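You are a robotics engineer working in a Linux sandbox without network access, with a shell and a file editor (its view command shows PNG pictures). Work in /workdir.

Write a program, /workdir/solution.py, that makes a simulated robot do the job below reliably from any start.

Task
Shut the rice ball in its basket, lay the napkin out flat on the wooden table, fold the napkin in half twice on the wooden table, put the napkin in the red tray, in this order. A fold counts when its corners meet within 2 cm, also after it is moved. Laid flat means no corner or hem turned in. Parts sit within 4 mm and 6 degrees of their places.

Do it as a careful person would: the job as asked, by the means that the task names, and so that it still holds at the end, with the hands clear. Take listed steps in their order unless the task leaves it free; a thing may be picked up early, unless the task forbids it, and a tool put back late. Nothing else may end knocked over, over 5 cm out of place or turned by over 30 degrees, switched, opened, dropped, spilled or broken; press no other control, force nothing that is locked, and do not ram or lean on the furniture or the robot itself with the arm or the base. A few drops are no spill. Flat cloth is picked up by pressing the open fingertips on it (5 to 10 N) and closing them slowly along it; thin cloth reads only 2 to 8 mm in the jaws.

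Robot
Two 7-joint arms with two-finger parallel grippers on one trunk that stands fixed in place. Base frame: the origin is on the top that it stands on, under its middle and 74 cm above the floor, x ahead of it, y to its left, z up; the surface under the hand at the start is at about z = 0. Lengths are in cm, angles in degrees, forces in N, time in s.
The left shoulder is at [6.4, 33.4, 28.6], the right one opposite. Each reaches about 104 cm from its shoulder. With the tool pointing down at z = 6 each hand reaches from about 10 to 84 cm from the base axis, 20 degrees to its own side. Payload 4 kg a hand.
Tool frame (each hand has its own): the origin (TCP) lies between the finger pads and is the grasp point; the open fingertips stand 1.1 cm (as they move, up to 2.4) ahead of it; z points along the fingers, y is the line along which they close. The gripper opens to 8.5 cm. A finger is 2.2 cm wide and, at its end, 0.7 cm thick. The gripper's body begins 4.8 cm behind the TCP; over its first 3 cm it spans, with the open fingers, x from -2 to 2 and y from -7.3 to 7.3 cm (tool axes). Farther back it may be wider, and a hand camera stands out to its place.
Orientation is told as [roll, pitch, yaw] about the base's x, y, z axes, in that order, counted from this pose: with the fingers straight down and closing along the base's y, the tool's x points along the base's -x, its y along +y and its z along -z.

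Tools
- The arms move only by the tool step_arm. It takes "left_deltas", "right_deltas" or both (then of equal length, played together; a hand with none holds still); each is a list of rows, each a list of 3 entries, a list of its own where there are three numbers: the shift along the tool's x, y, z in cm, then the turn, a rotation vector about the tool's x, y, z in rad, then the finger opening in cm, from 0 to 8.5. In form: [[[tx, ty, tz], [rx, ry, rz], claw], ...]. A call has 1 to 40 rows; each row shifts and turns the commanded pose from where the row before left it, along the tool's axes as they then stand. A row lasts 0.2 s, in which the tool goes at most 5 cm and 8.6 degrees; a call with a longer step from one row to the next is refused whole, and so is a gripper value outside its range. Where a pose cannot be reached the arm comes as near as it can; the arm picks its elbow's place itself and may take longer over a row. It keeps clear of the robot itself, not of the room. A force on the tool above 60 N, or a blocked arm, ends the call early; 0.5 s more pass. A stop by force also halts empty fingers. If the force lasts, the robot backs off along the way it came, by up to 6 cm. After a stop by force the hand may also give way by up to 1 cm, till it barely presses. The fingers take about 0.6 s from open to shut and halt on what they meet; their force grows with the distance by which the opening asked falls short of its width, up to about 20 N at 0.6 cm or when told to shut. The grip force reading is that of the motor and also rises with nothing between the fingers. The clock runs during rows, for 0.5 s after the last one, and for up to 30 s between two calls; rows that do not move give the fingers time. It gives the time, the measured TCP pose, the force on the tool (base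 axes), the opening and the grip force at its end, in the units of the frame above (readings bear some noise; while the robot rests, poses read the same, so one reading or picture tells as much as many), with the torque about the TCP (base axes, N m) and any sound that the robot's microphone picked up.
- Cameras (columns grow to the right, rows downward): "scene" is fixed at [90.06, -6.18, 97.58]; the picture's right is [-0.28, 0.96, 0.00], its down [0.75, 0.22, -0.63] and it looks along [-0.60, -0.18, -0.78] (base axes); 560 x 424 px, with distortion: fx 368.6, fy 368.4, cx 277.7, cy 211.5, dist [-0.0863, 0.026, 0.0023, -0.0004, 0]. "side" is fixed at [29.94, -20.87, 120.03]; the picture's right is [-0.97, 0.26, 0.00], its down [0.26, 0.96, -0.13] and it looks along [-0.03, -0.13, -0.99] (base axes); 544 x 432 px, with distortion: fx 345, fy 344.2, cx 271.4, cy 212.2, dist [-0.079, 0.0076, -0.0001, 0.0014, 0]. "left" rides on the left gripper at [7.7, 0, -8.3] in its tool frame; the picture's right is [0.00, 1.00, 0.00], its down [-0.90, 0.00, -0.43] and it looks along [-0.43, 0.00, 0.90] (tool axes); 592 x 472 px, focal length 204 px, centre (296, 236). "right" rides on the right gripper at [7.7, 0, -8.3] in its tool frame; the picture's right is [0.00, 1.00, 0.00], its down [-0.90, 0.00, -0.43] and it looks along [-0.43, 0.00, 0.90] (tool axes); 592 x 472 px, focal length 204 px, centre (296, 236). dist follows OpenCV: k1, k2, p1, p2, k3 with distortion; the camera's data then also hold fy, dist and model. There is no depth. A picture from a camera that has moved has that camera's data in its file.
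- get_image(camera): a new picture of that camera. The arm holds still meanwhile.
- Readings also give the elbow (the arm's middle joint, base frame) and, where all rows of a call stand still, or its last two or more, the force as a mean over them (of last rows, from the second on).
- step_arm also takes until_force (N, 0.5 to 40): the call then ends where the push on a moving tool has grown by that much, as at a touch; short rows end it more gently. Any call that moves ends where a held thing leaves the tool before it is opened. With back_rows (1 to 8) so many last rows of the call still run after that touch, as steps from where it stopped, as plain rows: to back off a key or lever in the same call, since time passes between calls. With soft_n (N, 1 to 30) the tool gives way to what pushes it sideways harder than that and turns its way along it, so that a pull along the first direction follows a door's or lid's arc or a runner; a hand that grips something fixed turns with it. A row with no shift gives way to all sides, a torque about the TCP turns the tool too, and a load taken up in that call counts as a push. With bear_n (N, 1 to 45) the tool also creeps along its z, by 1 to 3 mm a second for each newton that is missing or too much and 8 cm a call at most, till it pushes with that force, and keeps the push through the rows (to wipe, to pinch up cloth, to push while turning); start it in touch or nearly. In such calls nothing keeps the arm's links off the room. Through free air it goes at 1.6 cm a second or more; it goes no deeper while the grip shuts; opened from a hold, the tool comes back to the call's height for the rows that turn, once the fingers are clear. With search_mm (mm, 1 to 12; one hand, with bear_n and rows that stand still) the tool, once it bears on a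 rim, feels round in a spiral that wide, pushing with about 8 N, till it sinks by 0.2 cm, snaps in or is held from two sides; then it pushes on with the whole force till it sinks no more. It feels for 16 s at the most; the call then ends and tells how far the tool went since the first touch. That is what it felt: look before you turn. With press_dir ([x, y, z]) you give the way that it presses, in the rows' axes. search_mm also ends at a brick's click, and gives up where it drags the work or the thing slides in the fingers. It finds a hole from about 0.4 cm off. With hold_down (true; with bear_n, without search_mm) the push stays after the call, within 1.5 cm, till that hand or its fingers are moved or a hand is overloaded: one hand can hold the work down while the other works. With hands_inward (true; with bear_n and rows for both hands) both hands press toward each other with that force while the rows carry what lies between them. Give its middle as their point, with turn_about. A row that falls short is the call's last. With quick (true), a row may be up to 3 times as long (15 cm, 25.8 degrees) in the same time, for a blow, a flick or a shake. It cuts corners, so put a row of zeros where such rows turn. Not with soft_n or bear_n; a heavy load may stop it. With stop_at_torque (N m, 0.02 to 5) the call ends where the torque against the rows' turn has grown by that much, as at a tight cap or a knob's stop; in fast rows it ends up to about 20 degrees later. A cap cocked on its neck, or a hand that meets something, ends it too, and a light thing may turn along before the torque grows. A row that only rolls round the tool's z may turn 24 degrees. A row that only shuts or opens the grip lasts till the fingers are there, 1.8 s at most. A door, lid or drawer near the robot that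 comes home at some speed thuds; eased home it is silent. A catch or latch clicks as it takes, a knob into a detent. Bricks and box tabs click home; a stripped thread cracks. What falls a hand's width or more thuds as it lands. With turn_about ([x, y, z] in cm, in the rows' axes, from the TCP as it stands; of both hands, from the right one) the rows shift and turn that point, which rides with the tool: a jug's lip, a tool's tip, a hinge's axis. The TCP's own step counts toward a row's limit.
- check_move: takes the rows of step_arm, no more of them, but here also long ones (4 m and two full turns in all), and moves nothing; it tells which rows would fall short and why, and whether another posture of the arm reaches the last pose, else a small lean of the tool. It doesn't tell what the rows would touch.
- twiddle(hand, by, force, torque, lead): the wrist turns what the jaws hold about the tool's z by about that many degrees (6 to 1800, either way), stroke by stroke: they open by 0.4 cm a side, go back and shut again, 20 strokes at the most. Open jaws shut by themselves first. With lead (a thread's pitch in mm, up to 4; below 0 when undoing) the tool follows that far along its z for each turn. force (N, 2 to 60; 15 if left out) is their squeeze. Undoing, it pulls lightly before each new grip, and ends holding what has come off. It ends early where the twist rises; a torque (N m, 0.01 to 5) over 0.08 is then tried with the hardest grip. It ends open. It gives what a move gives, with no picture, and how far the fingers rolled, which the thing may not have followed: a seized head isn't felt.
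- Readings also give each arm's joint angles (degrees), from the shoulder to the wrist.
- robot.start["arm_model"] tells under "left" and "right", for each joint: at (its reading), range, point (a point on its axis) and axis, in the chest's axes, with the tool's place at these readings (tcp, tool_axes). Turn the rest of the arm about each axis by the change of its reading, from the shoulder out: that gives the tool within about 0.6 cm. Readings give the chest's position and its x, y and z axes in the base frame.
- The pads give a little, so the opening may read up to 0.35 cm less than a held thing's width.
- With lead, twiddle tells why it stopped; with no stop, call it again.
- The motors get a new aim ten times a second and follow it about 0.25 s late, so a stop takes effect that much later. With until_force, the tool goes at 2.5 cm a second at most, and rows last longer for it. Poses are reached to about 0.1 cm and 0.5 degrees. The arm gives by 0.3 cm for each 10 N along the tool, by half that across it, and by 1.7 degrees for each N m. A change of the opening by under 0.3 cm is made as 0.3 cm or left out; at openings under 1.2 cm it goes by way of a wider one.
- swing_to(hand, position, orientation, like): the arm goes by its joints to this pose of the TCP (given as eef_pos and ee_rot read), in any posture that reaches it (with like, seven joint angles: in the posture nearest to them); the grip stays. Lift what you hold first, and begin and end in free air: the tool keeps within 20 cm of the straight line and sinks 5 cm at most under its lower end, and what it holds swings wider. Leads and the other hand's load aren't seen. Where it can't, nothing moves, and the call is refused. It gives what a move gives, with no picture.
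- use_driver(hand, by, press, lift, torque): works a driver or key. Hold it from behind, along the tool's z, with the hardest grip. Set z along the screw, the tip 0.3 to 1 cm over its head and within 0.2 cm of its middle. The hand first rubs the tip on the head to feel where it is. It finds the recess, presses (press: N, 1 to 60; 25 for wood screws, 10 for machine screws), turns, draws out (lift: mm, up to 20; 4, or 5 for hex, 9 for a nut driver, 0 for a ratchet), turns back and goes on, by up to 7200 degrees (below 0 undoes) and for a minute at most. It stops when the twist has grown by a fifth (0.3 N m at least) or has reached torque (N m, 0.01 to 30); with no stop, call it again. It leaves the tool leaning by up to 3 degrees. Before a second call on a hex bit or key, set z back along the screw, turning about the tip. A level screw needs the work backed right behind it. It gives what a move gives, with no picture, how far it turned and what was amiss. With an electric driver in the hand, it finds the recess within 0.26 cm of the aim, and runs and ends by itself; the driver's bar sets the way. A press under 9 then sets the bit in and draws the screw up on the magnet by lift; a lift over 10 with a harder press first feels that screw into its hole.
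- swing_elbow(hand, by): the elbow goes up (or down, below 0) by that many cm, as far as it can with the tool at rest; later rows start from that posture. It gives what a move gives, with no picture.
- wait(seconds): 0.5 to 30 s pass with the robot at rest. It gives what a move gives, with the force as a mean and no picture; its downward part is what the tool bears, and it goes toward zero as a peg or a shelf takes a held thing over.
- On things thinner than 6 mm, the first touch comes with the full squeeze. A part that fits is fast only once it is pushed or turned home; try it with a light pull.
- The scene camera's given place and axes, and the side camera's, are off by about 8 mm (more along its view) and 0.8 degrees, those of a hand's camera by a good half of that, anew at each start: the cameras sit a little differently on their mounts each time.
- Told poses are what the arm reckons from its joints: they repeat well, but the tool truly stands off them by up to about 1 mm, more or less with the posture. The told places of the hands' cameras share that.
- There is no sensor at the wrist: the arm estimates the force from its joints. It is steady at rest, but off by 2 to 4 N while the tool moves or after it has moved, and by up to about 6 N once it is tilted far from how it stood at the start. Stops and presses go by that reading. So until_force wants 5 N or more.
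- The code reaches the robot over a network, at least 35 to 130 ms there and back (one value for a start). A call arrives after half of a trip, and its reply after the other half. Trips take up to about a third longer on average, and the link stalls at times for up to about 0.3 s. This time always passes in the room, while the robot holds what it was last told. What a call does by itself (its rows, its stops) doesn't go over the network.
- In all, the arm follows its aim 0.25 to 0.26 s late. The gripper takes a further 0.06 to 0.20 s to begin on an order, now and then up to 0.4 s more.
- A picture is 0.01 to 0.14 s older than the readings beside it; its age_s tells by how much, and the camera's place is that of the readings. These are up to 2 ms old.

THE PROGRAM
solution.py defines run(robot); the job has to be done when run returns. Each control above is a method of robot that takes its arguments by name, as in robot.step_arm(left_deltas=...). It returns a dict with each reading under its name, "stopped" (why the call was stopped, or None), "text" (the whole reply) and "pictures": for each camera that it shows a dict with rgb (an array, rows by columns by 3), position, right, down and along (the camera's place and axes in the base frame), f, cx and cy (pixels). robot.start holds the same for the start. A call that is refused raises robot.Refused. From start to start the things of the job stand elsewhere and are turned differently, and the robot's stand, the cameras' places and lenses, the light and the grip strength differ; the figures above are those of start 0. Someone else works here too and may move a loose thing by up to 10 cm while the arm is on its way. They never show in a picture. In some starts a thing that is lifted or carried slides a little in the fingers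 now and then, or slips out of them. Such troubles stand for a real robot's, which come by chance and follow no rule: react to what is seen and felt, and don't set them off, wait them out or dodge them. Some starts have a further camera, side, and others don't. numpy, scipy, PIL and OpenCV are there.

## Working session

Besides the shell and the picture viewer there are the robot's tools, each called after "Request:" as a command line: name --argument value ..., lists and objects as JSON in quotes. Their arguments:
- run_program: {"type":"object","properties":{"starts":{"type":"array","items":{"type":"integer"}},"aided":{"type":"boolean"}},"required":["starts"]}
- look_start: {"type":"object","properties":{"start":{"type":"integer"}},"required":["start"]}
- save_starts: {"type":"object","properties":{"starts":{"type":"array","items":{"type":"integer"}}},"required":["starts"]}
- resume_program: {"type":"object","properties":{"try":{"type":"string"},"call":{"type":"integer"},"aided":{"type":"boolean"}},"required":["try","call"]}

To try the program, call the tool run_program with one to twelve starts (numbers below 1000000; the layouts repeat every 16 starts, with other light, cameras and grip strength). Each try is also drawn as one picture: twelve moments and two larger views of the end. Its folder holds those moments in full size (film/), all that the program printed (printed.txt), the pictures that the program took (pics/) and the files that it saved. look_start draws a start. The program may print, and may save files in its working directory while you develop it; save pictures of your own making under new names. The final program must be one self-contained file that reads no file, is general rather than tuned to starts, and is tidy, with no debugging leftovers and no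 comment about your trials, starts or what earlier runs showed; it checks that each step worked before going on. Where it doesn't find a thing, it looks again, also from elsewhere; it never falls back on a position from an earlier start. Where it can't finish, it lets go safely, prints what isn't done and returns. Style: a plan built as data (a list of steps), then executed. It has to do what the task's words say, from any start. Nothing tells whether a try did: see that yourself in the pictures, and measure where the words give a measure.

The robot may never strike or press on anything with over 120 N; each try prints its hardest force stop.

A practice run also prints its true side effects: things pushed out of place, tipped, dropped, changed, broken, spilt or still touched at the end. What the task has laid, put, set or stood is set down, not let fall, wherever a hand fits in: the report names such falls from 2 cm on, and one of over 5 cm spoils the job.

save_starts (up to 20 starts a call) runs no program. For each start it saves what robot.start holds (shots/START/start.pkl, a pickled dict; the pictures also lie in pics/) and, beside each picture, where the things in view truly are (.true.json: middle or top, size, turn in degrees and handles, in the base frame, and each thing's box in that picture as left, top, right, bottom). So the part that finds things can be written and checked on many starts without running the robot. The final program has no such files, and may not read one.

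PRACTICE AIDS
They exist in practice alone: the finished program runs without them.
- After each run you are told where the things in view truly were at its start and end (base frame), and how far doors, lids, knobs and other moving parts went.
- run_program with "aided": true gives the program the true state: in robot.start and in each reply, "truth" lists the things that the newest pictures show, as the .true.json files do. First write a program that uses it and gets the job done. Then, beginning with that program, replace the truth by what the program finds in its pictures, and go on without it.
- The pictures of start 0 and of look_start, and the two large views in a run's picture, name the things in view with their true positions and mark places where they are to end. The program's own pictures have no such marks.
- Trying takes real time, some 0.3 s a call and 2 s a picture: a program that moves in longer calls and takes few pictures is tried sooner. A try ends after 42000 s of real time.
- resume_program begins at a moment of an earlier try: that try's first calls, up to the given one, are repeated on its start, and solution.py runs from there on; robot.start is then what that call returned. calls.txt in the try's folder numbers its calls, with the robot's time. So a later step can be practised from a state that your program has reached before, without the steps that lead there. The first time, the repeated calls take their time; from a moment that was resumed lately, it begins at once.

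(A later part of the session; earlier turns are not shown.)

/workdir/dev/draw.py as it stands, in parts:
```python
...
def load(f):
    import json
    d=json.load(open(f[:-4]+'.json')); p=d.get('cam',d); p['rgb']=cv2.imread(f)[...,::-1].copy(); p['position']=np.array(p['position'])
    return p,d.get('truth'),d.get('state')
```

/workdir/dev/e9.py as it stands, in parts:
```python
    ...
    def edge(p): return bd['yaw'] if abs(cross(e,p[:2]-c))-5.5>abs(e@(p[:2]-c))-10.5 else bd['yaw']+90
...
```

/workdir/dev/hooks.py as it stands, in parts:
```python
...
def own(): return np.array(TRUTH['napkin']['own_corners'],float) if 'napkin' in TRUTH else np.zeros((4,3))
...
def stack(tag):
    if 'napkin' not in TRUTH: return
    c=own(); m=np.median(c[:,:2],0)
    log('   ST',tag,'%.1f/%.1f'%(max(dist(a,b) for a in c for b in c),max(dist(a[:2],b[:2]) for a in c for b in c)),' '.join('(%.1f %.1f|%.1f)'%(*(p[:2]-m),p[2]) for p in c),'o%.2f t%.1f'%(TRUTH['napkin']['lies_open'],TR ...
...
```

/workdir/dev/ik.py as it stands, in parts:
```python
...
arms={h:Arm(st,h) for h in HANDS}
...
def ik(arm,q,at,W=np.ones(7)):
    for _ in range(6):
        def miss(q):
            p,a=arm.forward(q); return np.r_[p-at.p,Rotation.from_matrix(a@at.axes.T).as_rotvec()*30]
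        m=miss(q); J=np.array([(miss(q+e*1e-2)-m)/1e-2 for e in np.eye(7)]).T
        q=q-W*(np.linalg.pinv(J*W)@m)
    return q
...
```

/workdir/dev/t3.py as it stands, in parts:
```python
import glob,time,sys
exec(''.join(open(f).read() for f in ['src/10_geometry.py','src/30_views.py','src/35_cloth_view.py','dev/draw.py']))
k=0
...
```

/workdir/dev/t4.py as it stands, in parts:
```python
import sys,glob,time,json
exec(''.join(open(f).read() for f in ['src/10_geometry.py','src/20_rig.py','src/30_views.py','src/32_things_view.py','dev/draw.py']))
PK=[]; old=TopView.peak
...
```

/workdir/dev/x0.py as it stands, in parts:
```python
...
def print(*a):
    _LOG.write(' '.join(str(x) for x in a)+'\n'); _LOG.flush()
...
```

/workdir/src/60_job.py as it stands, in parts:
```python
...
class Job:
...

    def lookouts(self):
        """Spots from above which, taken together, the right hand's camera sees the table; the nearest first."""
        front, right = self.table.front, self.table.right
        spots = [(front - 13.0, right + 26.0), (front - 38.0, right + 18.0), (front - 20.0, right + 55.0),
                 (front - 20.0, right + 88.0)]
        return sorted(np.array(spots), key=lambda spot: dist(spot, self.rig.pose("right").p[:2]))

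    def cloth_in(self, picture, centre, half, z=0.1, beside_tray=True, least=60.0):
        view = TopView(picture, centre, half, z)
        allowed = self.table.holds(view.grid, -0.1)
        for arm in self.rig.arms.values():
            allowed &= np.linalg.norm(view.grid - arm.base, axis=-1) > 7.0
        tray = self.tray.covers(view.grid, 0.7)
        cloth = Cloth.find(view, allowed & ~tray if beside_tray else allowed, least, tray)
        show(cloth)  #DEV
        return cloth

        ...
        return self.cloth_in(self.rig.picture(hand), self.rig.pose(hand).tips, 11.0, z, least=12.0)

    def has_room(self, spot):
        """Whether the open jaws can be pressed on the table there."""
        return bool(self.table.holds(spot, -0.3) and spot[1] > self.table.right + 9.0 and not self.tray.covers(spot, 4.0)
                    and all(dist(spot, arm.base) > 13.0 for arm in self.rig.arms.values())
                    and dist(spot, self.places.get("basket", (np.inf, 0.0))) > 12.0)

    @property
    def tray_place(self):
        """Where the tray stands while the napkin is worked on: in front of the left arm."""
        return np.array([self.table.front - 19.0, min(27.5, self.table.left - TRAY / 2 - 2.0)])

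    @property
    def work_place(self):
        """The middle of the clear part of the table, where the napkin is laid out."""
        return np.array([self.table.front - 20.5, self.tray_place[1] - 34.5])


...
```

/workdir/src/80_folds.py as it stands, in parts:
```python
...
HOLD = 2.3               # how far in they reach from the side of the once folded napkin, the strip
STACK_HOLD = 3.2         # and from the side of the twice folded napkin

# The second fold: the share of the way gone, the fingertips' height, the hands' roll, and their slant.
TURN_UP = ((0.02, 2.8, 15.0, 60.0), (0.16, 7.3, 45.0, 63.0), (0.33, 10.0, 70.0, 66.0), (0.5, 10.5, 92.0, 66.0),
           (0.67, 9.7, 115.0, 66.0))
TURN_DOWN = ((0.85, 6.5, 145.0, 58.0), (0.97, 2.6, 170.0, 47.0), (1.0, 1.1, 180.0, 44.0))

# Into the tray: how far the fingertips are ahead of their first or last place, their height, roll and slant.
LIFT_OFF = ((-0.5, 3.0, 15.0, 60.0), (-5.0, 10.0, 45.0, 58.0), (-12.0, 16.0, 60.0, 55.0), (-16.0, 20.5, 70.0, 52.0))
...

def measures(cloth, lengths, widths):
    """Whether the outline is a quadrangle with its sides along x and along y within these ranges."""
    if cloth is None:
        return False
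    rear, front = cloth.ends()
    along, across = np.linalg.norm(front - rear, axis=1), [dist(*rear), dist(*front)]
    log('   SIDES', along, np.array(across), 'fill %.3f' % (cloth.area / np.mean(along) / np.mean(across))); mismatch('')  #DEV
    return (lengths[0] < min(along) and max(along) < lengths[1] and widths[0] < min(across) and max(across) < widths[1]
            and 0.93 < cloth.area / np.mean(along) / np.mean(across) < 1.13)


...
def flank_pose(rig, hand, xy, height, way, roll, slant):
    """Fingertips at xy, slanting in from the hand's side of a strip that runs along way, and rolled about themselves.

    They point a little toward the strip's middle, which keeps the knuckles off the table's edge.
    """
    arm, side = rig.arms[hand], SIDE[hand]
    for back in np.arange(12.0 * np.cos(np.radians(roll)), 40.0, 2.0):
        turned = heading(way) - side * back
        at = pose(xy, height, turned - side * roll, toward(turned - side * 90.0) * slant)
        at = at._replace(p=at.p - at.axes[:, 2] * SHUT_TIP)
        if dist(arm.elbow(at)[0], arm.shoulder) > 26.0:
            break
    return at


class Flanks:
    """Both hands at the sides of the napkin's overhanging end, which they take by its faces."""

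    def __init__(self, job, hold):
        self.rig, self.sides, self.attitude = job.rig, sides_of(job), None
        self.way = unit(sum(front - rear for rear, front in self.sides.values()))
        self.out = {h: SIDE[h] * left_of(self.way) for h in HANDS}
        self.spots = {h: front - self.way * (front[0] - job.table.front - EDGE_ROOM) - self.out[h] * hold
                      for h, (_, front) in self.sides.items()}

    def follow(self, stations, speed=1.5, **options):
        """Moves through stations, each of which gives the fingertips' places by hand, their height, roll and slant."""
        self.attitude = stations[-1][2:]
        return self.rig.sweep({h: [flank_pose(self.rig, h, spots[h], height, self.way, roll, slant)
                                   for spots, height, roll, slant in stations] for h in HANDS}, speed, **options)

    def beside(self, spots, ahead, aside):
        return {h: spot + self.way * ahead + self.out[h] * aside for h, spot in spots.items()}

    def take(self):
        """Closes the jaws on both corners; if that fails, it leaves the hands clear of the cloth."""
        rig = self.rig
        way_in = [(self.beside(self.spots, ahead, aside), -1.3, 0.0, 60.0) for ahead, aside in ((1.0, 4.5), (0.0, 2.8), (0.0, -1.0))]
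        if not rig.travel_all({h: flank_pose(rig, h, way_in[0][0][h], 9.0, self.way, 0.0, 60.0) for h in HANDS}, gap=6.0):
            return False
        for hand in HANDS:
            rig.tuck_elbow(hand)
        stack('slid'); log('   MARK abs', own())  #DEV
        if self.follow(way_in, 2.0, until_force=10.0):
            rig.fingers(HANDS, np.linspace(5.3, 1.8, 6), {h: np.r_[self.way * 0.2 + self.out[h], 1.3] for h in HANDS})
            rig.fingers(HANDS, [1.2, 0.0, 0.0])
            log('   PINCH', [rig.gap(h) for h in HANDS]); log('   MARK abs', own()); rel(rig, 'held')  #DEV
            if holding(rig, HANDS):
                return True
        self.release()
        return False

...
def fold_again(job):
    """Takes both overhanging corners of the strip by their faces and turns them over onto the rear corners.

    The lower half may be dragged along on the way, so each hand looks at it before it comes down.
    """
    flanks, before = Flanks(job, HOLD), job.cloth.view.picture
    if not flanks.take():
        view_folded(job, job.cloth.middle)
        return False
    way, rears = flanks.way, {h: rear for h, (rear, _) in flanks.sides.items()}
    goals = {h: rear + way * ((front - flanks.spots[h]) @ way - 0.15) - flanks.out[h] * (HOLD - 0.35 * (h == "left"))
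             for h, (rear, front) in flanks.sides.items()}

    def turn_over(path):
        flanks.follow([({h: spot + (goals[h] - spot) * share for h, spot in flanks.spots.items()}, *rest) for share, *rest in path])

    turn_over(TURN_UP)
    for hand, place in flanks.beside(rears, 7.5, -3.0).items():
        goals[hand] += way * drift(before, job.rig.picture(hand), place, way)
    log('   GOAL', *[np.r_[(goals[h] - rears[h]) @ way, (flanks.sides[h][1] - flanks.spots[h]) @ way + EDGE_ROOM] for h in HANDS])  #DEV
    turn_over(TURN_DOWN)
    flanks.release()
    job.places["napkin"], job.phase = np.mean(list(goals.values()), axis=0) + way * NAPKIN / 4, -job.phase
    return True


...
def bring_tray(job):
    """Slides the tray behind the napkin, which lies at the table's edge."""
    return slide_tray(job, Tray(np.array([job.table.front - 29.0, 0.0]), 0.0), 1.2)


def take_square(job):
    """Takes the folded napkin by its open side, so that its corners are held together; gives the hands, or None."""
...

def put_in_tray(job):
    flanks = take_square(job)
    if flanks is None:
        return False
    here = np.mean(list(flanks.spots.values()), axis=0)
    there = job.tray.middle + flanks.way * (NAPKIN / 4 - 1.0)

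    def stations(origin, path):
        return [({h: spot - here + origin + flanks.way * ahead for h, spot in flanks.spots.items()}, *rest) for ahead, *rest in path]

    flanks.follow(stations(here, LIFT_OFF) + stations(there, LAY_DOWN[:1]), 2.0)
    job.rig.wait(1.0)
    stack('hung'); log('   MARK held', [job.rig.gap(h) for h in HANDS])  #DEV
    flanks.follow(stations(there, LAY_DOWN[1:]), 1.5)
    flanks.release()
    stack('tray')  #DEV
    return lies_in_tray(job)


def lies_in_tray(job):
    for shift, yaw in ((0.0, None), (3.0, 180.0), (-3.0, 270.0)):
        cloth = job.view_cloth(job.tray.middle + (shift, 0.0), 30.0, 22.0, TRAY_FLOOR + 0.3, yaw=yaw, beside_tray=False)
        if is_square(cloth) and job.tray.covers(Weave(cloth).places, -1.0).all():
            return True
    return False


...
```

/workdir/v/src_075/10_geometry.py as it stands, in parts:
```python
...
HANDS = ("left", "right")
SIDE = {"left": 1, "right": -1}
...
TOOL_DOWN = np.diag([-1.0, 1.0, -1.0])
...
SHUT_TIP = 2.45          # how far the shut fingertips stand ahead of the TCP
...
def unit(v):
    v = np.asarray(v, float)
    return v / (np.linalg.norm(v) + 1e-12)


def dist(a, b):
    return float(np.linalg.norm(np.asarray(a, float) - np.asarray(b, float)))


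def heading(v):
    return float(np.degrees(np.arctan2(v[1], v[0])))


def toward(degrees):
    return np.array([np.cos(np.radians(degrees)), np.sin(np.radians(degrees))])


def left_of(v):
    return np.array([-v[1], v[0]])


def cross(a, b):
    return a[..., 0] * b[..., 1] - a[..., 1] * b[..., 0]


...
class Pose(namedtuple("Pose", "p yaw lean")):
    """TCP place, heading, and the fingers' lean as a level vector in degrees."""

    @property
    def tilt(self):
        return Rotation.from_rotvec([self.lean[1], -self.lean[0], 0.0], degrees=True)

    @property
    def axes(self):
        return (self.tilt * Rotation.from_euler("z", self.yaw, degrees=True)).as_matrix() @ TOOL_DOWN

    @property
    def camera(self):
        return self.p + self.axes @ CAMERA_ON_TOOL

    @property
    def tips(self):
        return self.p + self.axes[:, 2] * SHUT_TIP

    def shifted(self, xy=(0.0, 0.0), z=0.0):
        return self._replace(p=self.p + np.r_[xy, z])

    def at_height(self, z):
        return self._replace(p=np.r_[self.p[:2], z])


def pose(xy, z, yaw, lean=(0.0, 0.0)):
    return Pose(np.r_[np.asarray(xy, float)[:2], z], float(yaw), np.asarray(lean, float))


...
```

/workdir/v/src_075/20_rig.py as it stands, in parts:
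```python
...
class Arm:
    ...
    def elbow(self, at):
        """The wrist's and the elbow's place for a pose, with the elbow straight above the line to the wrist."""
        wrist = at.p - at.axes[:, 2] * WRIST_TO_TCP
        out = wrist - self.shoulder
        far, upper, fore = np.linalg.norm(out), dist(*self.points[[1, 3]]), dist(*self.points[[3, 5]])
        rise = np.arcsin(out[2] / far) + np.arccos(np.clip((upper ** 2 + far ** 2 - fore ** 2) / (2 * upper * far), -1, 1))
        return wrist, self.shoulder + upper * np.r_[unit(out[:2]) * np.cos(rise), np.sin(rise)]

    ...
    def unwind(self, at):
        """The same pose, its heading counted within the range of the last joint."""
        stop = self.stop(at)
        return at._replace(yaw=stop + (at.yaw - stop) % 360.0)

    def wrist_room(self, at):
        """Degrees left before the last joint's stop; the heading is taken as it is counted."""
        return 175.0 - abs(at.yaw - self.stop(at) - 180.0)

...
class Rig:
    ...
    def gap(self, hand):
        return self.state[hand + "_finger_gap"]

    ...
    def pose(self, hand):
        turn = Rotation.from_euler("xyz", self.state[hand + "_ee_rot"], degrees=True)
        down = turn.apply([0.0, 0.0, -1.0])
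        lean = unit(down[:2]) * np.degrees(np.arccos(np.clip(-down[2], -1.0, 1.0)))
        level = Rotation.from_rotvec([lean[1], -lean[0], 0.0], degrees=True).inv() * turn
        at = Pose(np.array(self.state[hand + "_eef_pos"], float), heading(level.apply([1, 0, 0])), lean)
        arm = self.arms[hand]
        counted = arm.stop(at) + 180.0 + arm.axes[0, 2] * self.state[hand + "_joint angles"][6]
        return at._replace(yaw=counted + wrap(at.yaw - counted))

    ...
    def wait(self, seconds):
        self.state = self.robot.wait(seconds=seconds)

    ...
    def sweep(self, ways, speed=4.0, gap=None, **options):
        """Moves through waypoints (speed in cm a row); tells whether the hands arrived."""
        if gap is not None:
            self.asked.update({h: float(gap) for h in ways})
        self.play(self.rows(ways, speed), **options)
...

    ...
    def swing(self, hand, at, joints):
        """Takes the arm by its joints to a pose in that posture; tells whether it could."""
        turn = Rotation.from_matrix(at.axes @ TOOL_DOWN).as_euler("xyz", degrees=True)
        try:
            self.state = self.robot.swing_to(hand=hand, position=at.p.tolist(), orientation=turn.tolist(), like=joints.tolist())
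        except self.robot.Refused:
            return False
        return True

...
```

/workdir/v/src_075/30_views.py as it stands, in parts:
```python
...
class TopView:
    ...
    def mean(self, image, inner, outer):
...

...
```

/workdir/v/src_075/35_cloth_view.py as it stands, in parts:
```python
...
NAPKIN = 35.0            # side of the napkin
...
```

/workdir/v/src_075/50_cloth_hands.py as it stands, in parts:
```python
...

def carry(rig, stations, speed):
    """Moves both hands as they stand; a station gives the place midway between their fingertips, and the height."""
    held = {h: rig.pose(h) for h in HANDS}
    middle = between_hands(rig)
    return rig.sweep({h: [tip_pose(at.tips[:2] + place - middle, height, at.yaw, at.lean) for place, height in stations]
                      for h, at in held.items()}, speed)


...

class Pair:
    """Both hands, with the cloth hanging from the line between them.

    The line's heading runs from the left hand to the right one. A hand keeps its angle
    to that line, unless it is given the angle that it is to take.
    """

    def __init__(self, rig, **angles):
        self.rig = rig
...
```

```bash
cd /workdir; sed -n 1,12p dev/mock.py | cut -c1-200
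```

```text
"""Kinematic stand-in that only exercises code paths: mock.py start"""
import pickle,sys,json,os,copy,numpy as np,cv2
from scipy.spatial.transform import Rotation as R
n=int(sys.argv[1]); src=open('/workdir/solution.py').read()
st=pickle.load(open('/workdir/shots/%d/start.pkl'%n,'rb'))
things={t['name']:t for f in ('scene','left','right') for t in json.load(open('/workdir/shots/%d/pics/000_%s.true.json'%(n,f)))['things']}
os.makedirs('/tmp/mock',exist_ok=True); os.chdir('/tmp/mock'); os.system('rm -f /tmp/mock/*')
G={}; exec(compile(src,'solution.py','exec'),G)
D=np.diag([-1.,1,-1])
class Robot:
    class Refused(Exception): pass
    def __init__(s):
```

```bash
cd /workdir; rm -rf v/src_076; cp -r src v/src_076; python3 - <<'E'
import re
def sub(f,a,b,n=1):
    s=open(f).read(); assert s.count(a)>=1,(f,a); open(f,'w').write(s.replace(a,b,n))
g='src/10_geometry.py'
sub(g,'''    """TCP place, heading, and the fingers' lean as a level vector in degrees."""

''','''    """TCP place, heading, and the fingers' lean as a level vector in degrees."""

    @classmethod
    def of(cls, p, turn):
        """The pose that a rotation makes of the one with the fingers straight down."""
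        down = turn.apply([0.0, 0.0, -1.0])
        at = cls(np.array(p, float), 0.0, unit(down[:2]) * np.degrees(np.arccos(np.clip(-down[2], -1.0, 1.0))))
        return at._replace(yaw=heading((at.tilt.inv() * turn).apply([1.0, 0.0, 0.0])))

''')
sub(g,'''    @property
    def axes(self):
        return (self.tilt * Rotation.from_euler("z", self.yaw, degrees=True)).as_matrix() @ TOOL_DOWN
''','''    @property
    def turn(self):
        return self.tilt * Rotation.from_euler("z", self.yaw, degrees=True)

    @property
    def axes(self):
        return self.turn.as_matrix() @ TOOL_DOWN
''')
r='src/20_rig.py'
sub(r,'''        turn = Rotation.from_euler("xyz", self.state[hand + "_ee_rot"], degrees=True)
        down = turn.apply([0.0, 0.0, -1.0])
        lean = unit(down[:2]) * np.degrees(np.arccos(np.clip(-down[2], -1.0, 1.0)))
        level = Rotation.from_rotvec([lean[1], -lean[0], 0.0], degrees=True).inv() * turn
        at = Pose(np.array(self.state[hand + "_eef_pos"], float), heading(level.apply([1, 0, 0])), lean)
''','''        at = Pose.of(self.state[hand + "_eef_pos"], Rotation.from_euler("xyz", self.state[hand + "_ee_rot"], degrees=True))
''')
sub(r,'''turn = Rotation.from_matrix(at.axes @ TOOL_DOWN).as_euler("xyz", degrees=True)''','''turn = at.turn.as_euler("xyz", degrees=True)''')
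c='src/50_cloth_hands.py'
s=open(c).read(); i=s.index('def carry(rig'); k=s.index('class Pair'); open(c,'w').write(s[:i]+s[k:])
j='src/60_job.py'
s=open(j).read(); i=s.index('    def lookouts'); k=s.index('    def cloth_in')
open(j,'w').write(s[:i]+'''    def lookouts(self):
        """Two rounds of spots from above which the right hand's camera sees all of the table; the nearest first."""
        corner = np.array([self.table.front, self.table.right])
        rounds = (((-13.0, 14.0), (-38.0, 18.0), (-20.0, 48.0), (-20.0, 82.0)),
                  ((-8.0, 30.0), (-25.0, 8.0), (-30.0, 34.0), (-12.0, 64.0)))
        return [spot for spots in rounds for spot in sorted(corner + spots, key=lambda at: dist(at, self.rig.pose("right").p[:2]))]

'''+s[k:])
f='src/80_folds.py'
s=open(f).read(); i=s.index('# Into the tray'); k=s.index('def measures')
s=s[:i]+'''# Into the tray: how far the fingertips are ahead of their first or last place and aside of it, their height,
# the angle at which the cloth rises toward them, and the hands' kink.
LIFT_OFF = ((-0.5, -0.2, 3.0, 15.0, 0.0), (-5.0, -0.2, 10.0, 45.0, 0.0), (-12.0, -0.2, 16.0, 65.0, -10.0),
            (-16.0, -0.2, 20.5, 75.0, -25.0))
LAY_DOWN = ((-18.5, -0.2, 20.0, 75.0, -57.0), (-17.0, -0.2, 16.5, 75.0, -53.0), (-13.5, -0.2, 13.8, 65.0, -42.0),
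            (-7.5, -0.2, 9.0, 48.0, -24.0), (-1.8, -0.3, 4.2, 23.0, 3.0), (0.0, -0.4, 2.3, 15.0, 13.0))
DRAW_OUT = ((0.0, -0.4, 2.6, 15.0, 13.0), (1.2, 3.6, 2.6, 10.0, 13.0), (1.2, 4.8, 6.0, 10.0, 13.0),
            (4.0, 4.8, 12.0, 5.0, 13.0))


'''+s[k:]
open(f,'w').write(s)
sub(f,'''class Flanks:
''','''def carrying_pose(rig, hand, xy, height, way, rise, kink):
    """A flank pose that tilts with the cloth as that rises, and is kinked about the cloth's side.

    The cloth bends freely that way; twisted in its own plane, it would buckle and its layers would part.
    """
    arm, turned = rig.arms[hand], heading(way) - SIDE[hand] * POINT_BACK
    turn = pose(xy, height, turned, toward(turned - SIDE[hand] * 90.0) * SLANT).turn
    for axis, angle in ((way, SIDE[hand] * kink), (left_of(way), -rise)):
        turn = Rotation.from_rotvec(np.r_[axis, 0.0] * angle, degrees=True) * turn
    wrist_forward = unit(np.cross(turn.apply([0.0, 0.0, 1.0]), [1.0, 0.0, 0.0]))
    for angle in range(30):
        at = Pose.of(np.r_[xy, height], Rotation.from_rotvec(wrist_forward * angle, degrees=True) * turn)
        at = at._replace(p=at.p - at.axes[:, 2] * SHUT_TIP)
        if dist(arm.elbow(at)[0], arm.shoulder) > WRIST_ROOM:
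            break
    log('   WAY', hand, at.tips, 'eased', angle, 'wrist', arm.elbow(at)[0], 'room %.0f' % arm.wrist_room(arm.unwind(at)))  #DEV
    return at


class Flanks:
''')
sub(f,'''STACK_HOLD = 3.2         # and from the side of the twice folded napkin
''','''STACK_HOLD = 3.2         # and from the side of the twice folded napkin
SLANT = 60.0             # how far the fingers lean as they reach in
POINT_BACK = 12.0        # and how far they point back, which keeps the knuckles off the table's edge
WRIST_ROOM = 26.0        # the least distance between a wrist and its shoulder
OVERFOLD = 0.5           # the upper half is laid this much too far, since it draws back afterward
''')
sub(f,'''    """Fingertips at xy, slanting in from the hand's side of a strip that runs along way, and rolled about themselves.

    They point a little toward the strip's middle, which keeps the knuckles off the table's edge.
    """''','''    """Fingertips at xy, slanting in from the hand's side of a strip that runs along way, and rolled about themselves."""''')
sub(f,'np.arange(12.0 * np.cos','np.arange(POINT_BACK * np.cos')
sub(f,'arm.shoulder) > 26.0:','arm.shoulder) > WRIST_ROOM:')
sub(f,'-1.3, 0.0, 60.0) for','-1.3, 0.0, SLANT) for')
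sub(f,'self.way, 0.0, 60.0) for','self.way, 0.0, SLANT) for')
sub(f,'@ way - 0.15)','@ way - OVERFOLD)')
sub(f,'''    def follow(self, stations, speed=1.5, **options):
        """Moves through stations, each of which gives the fingertips' places by hand, their height, roll and slant."""
        self.attitude = stations[-1][2:]
        return self.rig.sweep({h: [flank_pose(self.rig, h, spots[h], height, self.way, roll, slant)
                                   for spots, height, roll, slant in stations] for h in HANDS}, speed, **options)
''','''    def follow(self, stations, speed=1.5, kind=flank_pose, **options):
        """Moves through stations: the fingertips' places by hand, their height, and the two angles of that kind of pose."""
        self.attitude = stations[-1][2:]
        return self.rig.sweep({h: [kind(self.rig, h, spots[h], height, self.way, *angles)
                                   for spots, height, *angles in stations] for h in HANDS}, speed, **options)
''')
s=open(f).read(); i=s.index('def put_in_tray'); k=s.index('def lies_in_tray')
s=s[:i]+'''def put_in_tray(job):
    """Lifts the folded napkin till it hangs, and lays it down in the tray from the rear to the front."""
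    flanks = take_square(job)
    if flanks is None:
        return False
    shift = job.tray.middle + flanks.way * (NAPKIN / 4 - 1.0) - np.mean(list(flanks.spots.values()), axis=0)
    there = {h: spot + shift for h, spot in flanks.spots.items()}

    def stations(spots, path):
        return [(flanks.beside(spots, ahead, aside), *rest) for ahead, aside, *rest in path]

    flanks.follow(stations(flanks.spots, LIFT_OFF) + stations(there, LAY_DOWN[:1]), 2.0, carrying_pose)
    job.rig.wait(1.0)
    stack('hung'); log('   MARK held', [job.rig.gap(h) for h in HANDS])  #DEV
    flanks.follow(stations(there, LAY_DOWN[1:]), 1.5, carrying_pose)
    stack('down'); log('   MARK abs', own())  #DEV
    flanks.follow(stations(there, DRAW_OUT[:1]), 0.3, carrying_pose, gap=1.5)
    flanks.follow(stations(there, DRAW_OUT[1:]), 1.0, carrying_pose)
    stack('tray'); log('   MARK abs', own())  #DEV
    return lies_in_tray(job)


'''+s[k:]
open(f,'w').write(s)
sub(f,'job.table.front - 29.0, 0.0]), 0.0), 1.2)','job.table.front - 29.0, -2.5]), 0.0), 1.2)')
E
dev/bv.sh dev/full.py "most=16"; cat dev/ik.py | head -40 | cut -c1-220
cat > dev/t44.py <<'E'
import sys
__name__='x'; exec(open('/workdir/dev/ik.py').read())
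def log(*a): print(*[np.round(x,1) if isinstance(x,np.ndarray) else x for x in a])
S=json.load(open('/workdir/runs/081_start207/p002_left.json'))['state']; rig=type('R',(),dict(arms=arms)); way=toward(float(sys.argv[2]))
dx=float(sys.argv[1])
for h in HANDS:
    q=np.array(S[h+'_joint angles']); s=np.array([0,SIDE[h]*5.6])
    ps=[carrying_pose(rig,h,o+s+way*a+[0,SIDE[h]*d],z,way,r,k) for o,path in ((np.array([57.85+dx,-10.5]),((0,0,0.3,0,0),)+LIFT_OFF),(np.array([35.1+dx,-2.5]),LAY_DOWN+DRAW_OUT)) for a,d,z,r,k in path]
    ps=[arms[h].unwind(p) for p in ps]
    e,q1=follow(arms[h],ik(arms[h],q,ps[0]),ps); print(e.round().T,q1.round())
E
python3 dev/t44.py 0 0 | cut -c1-150; python3 dev/t44.py -5 0 | cut -c1-150
```

```text
import pickle,json,glob,numpy as np
exec(''.join(open(f).read() for f in sorted(glob.glob('/workdir/src/*.py'))))
st=pickle.load(open('/workdir/shots/7/start.pkl','rb'))
arms={h:Arm(st,h) for h in HANDS}
def elbow(arm,q):
    turn,shift=np.eye(3),np.zeros(3)
    for step,point in list(zip(Rotation.from_rotvec(arm.axes*(q-arm.zero)[:,None],degrees=True).as_matrix(),arm.points))[:3]:
        shift=shift+turn@(point-step@point); turn=turn@step
    return turn@arm.points[3]+shift
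def ik(arm,q,at,W=np.ones(7)):
    for _ in range(6):
        def miss(q):
            p,a=arm.forward(q); return np.r_[p-at.p,Rotation.from_matrix(a@at.axes.T).as_rotvec()*30]
        m=miss(q); J=np.array([(miss(q+e*1e-2)-m)/1e-2 for e in np.eye(7)]).T
        q=q-W*(np.linalg.pinv(J*W)@m)
    return q
def follow(arm,q,poses):
    out=[]
    for a,b in zip(poses,poses[1:]):
        for s in np.linspace(0,1,6)[1:]:
            q=ik(arm,q,Pose(a.p+(b.p-a.p)*s,a.yaw+(b.yaw-a.yaw)*s,a.lean+(b.lean-a.lean)*s))
        out.append(elbow(arm,q))
    return np.array(out),q
if __name__=='__main__':
    S=json.load(open('/workdir/runs/067_start135/p037_left.json'))['state']
    rig=type('R',(),dict(arms=arms))
    for h,y in (('left',1.9),('right',-11.0)):
        q=np.array(S[h+'_joint angles']); print(h,q,elbow(arms[h],q).round(),S[h+'_elbow'])
        for dy in (0,-5):
            ps=[flank_pose(rig,h,np.array([57.8-33*s,y+dy]),z,np.array([1.,0]),r,sl) for s,z,r,sl in ((0,0,0,60),)+TURN_OVER]
            for j3 in (None,0,-20,20):
                q0=q.copy()
                if j3 is not None:
                    q0[2]=j3; W=np.ones(7); W[2]=0; q0=ik(arms[h],ik(arms[h],q0,ps[0],W),ps[0],W)
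                else: q0=ik(arms[h],q0,ps[0])
                e,q1=follow(arms[h],q0,ps); print(dy,j3,elbow(arms[h],q0).round(),e[:,1].round(),q0.round(),q1.round())
   WAY left [57.8 -4.9  0.3] eased 0 wrist [63.9 23.4 17. ] room 45
   WAY left [57.4 -5.1  3. ] eased 0 wrist [58.8 23.2 20.7] room 66
   WAY left [52.8 -5.1 10. ] eased 0 wrist [45.3 23.2 26.1] room 117
   WAY left [45.8 -5.1 16. ] eased 0 wrist [37.9 25.7 26.3] room 139
   WAY left [41.8 -5.1 20.5] eased 0 wrist [40.3 27.6 27.1] room 148
   WAY left [16.6  2.9 20. ] eased 0 wrist [32.3 32.4 22. ] room 151
   WAY left [18.1  2.9 16.5] eased 0 wrist [31.8 33.3 19.1] room 150
   WAY left [21.6  2.9 13.8] eased 0 wrist [30.1 35.1 16.5] room 138
   WAY left [27.6  2.9  9. ] eased 0 wrist [28.8 35.6 16. ] room 118
   WAY left [33.3  2.8  4.2] eased 0 wrist [31.7 30.2 23.3] room 90
   WAY left [35.1  2.7  2.3] eased 0 wrist [35.1 26.5 25.8] room 77
   WAY left [35.1  2.7  2.6] eased 0 wrist [35.1 26.5 26.1] room 77
   WAY left [36.3  6.7  2.6] eased 0 wrist [38.3 30.5 26. ] room 71
   WAY left [36.3  7.9  6. ] eased 0 wrist [38.3 31.7 29.4] room 71
   WAY left [39.1  7.9 12. ] eased 0 wrist [43.1 31.7 35.1] room 56
[[42. 35. 34. 35. 40. 43. 45. 46. 38. 34. 34. 36. 33. 30.]
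 [20. 20. 21. 23. 25. 26. 28. 27. 19. 17. 17. 20. 21. 22.]
 [47. 56. 57. 58. 52. 48. 43. 41. 52. 56. 56. 55. 59. 62.]] [  26.   37.   33.  121.  -71.   72. -110.]
   WAY right [ 57.8 -16.1   0.3] eased 0 wrist [ 63.9 -44.4  17. ] room 50
   WAY right [ 57.4 -15.9   3. ] eased 0 wrist [ 58.8 -44.2  20.7] room 70
   WAY right [ 52.8 -15.9  10. ] eased 0 wrist [ 45.3 -44.2  26.1] room 116
   WAY right [ 45.8 -15.9  16. ] eased 0 wrist [ 37.9 -46.7  26.3] room 138
   WAY right [ 41.8 -15.9  20.5] eased 0 wrist [ 40.3 -48.6  27.1] room 149
   WAY right [16.6 -7.9 20. ] eased 0 wrist [ 32.3 -37.4  22. ] room 153
   WAY right [18.1 -7.9 16.5] eased 0 wrist [ 31.8 -38.3  19.1] room 152
   WAY right [21.6 -7.9 13.8] eased 0 wrist [ 30.1 -40.1  16.5] room 140
   WAY right [27.6 -7.9  9. ] eased 0 wrist [ 28.8 -40.6  16. ] room 120
   WAY right [33.3 -7.8  4.2] eased 0 wrist [ 31.7 -35.2  23.3] room 90
   WAY right [35.1 -7.7  2.3] eased 0 wrist [ 35.1 -31.5  25.8] room 78
   WAY right [35.1 -7.7  2.6] eased 0 wrist [ 35.1 -31.5  26.1] room 78
   WAY right [ 36.3 -11.7   2.6] eased 0 wrist [ 38.3 -35.5  26. ] room 72
   WAY right [ 36.3 -12.9   6. ] eased 0 wrist [ 38.3 -36.7  29.4] room 72
   WAY right [ 39.1 -12.9  12. ] eased 0 wrist [ 43.1 -36.7  35.1] room 58
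[[ 44.  38.  35.  35.  40.  42.  44.  44.  40.  37.  36.  37.  34.  30.]
 [-35. -37. -42. -43. -39. -40. -43. -42. -32. -28. -28. -31. -31. -30.]
 [ 47.  56.  57.  58.  52.  49.  45.  43.  53.  57.  57.  57.  60.  63.]] [   7.   35.   18.  121.  -61.   66. -111.]
   WAY left [52.8 -4.9  0.3] eased 0 wrist [58.9 23.4 17. ] room 53
   WAY left [52.4 -5.1  3. ] eased 0 wrist [53.8 23.2 20.7] room 75
   WAY left [47.8 -5.1 10. ] eased 0 wrist [40.3 23.2 26.1] room 118
   WAY left [40.8 -5.1 16. ] eased 0 wrist [32.9 25.7 26.3] room 139
   WAY left [36.8 -5.1 20.5] eased 0 wrist [35.3 27.6 27.1] room 148
   WAY left [11.6  2.9 20. ] eased 8 wrist [31.3 29.9 21.9] room 151
   WAY left [13.1  2.9 16.5] eased 7 wrist [30.4 31.4 18.9] room 150
   WAY left [16.6  2.9 13.8] eased 8 wrist [29.5 33.7 16.4] room 137
   WAY left [22.6  2.9  9. ] eased 9 wrist [29.1 35.  15.9] room 117
   WAY left [28.3  2.8  4.2] eased 8 wrist [31.4 30.1 23.2] room 85
   WAY left [30.1  2.7  2.3] eased 2 wrist [31.2 26.5 25.7] room 75
   WAY left [30.1  2.7  2.6] eased 2 wrist [31.2 26.5 26. ] room 75
   WAY left [31.3  6.7  2.6] eased 0 wrist [33.3 30.5 26. ] room 71
   WAY left [31.3  7.9  6. ] eased 0 wrist [33.3 31.7 29.4] room 71
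   WAY left [34.1  7.9 12. ] eased 0 wrist [38.1 31.7 35.1] room 63
[[40. 34. 34. 34. 40. 43. 45. 45. 38. 33. 33. 35. 33. 28.]
 [20. 19. 19. 22. 22. 23. 25. 25. 17. 14. 14. 17. 19. 21.]
 [49. 57. 57. 58. 51. 47. 42. 41. 51. 54. 55. 54. 58. 63.]] [  31.   36.   40.  131.  -73.   73. -103.]
   WAY right [ 52.8 -16.1   0.3] eased 0 wrist [ 58.9 -44.4  17. ] room 58
   WAY right [ 52.4 -15.9   3. ] eased 0 wrist [ 53.8 -44.2  20.7] room 78
   WAY right [ 47.8 -15.9  10. ] eased 0 wrist [ 40.3 -44.2  26.1] room 117
   WAY right [ 40.8 -15.9  16. ] eased 0 wrist [ 32.9 -46.7  26.3] room 139
   WAY right [ 36.8 -15.9  20.5] eased 0 wrist [ 35.3 -48.6  27.1] room 150
   WAY right [11.6 -7.9 20. ] eased 8 wrist [ 31.3 -34.9  21.9] room 153
   WAY right [13.1 -7.9 16.5] eased 6 wrist [ 29.9 -36.7  18.9] room 152
   WAY right [16.6 -7.9 13.8] eased 6 wrist [ 28.4 -39.1  16.4] room 140
   WAY right [22.6 -7.9  9. ] eased 7 wrist [ 27.9 -40.2  15.9] room 119
   WAY right [28.3 -7.8  4.2] eased 8 wrist [ 31.4 -35.1  23.2] room 86
   WAY right [30.1 -7.7  2.3] eased 4 wrist [ 32.4 -31.5  25.7] room 74
   WAY right [30.1 -7.7  2.6] eased 4 wrist [ 32.4 -31.5  26. ] room 74
   WAY right [ 31.3 -11.7   2.6] eased 0 wrist [ 33.3 -35.5  26. ] room 72
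   WAY right [ 31.3 -12.9   6. ] eased 0 wrist [ 33.3 -36.7  29.4] room 73
   WAY right [ 34.1 -12.9  12. ] eased 0 wrist [ 38.1 -36.7  35.1] room 64
[[ 43.  37.  35.  34.  41.  43.  44.  45.  40.  37.  37.  37.  34.  28.]
 [-35. -38. -43. -44. -37. -39. -42. -42. -31. -26. -26. -30. -31. -30.]
 [ 49.  57.  58.  58.  52.  47.  43.  42.  53.  56.  57.  57.  60.  64.]] [   9.   32.   21.  130.  -63.   64. -104.]
```

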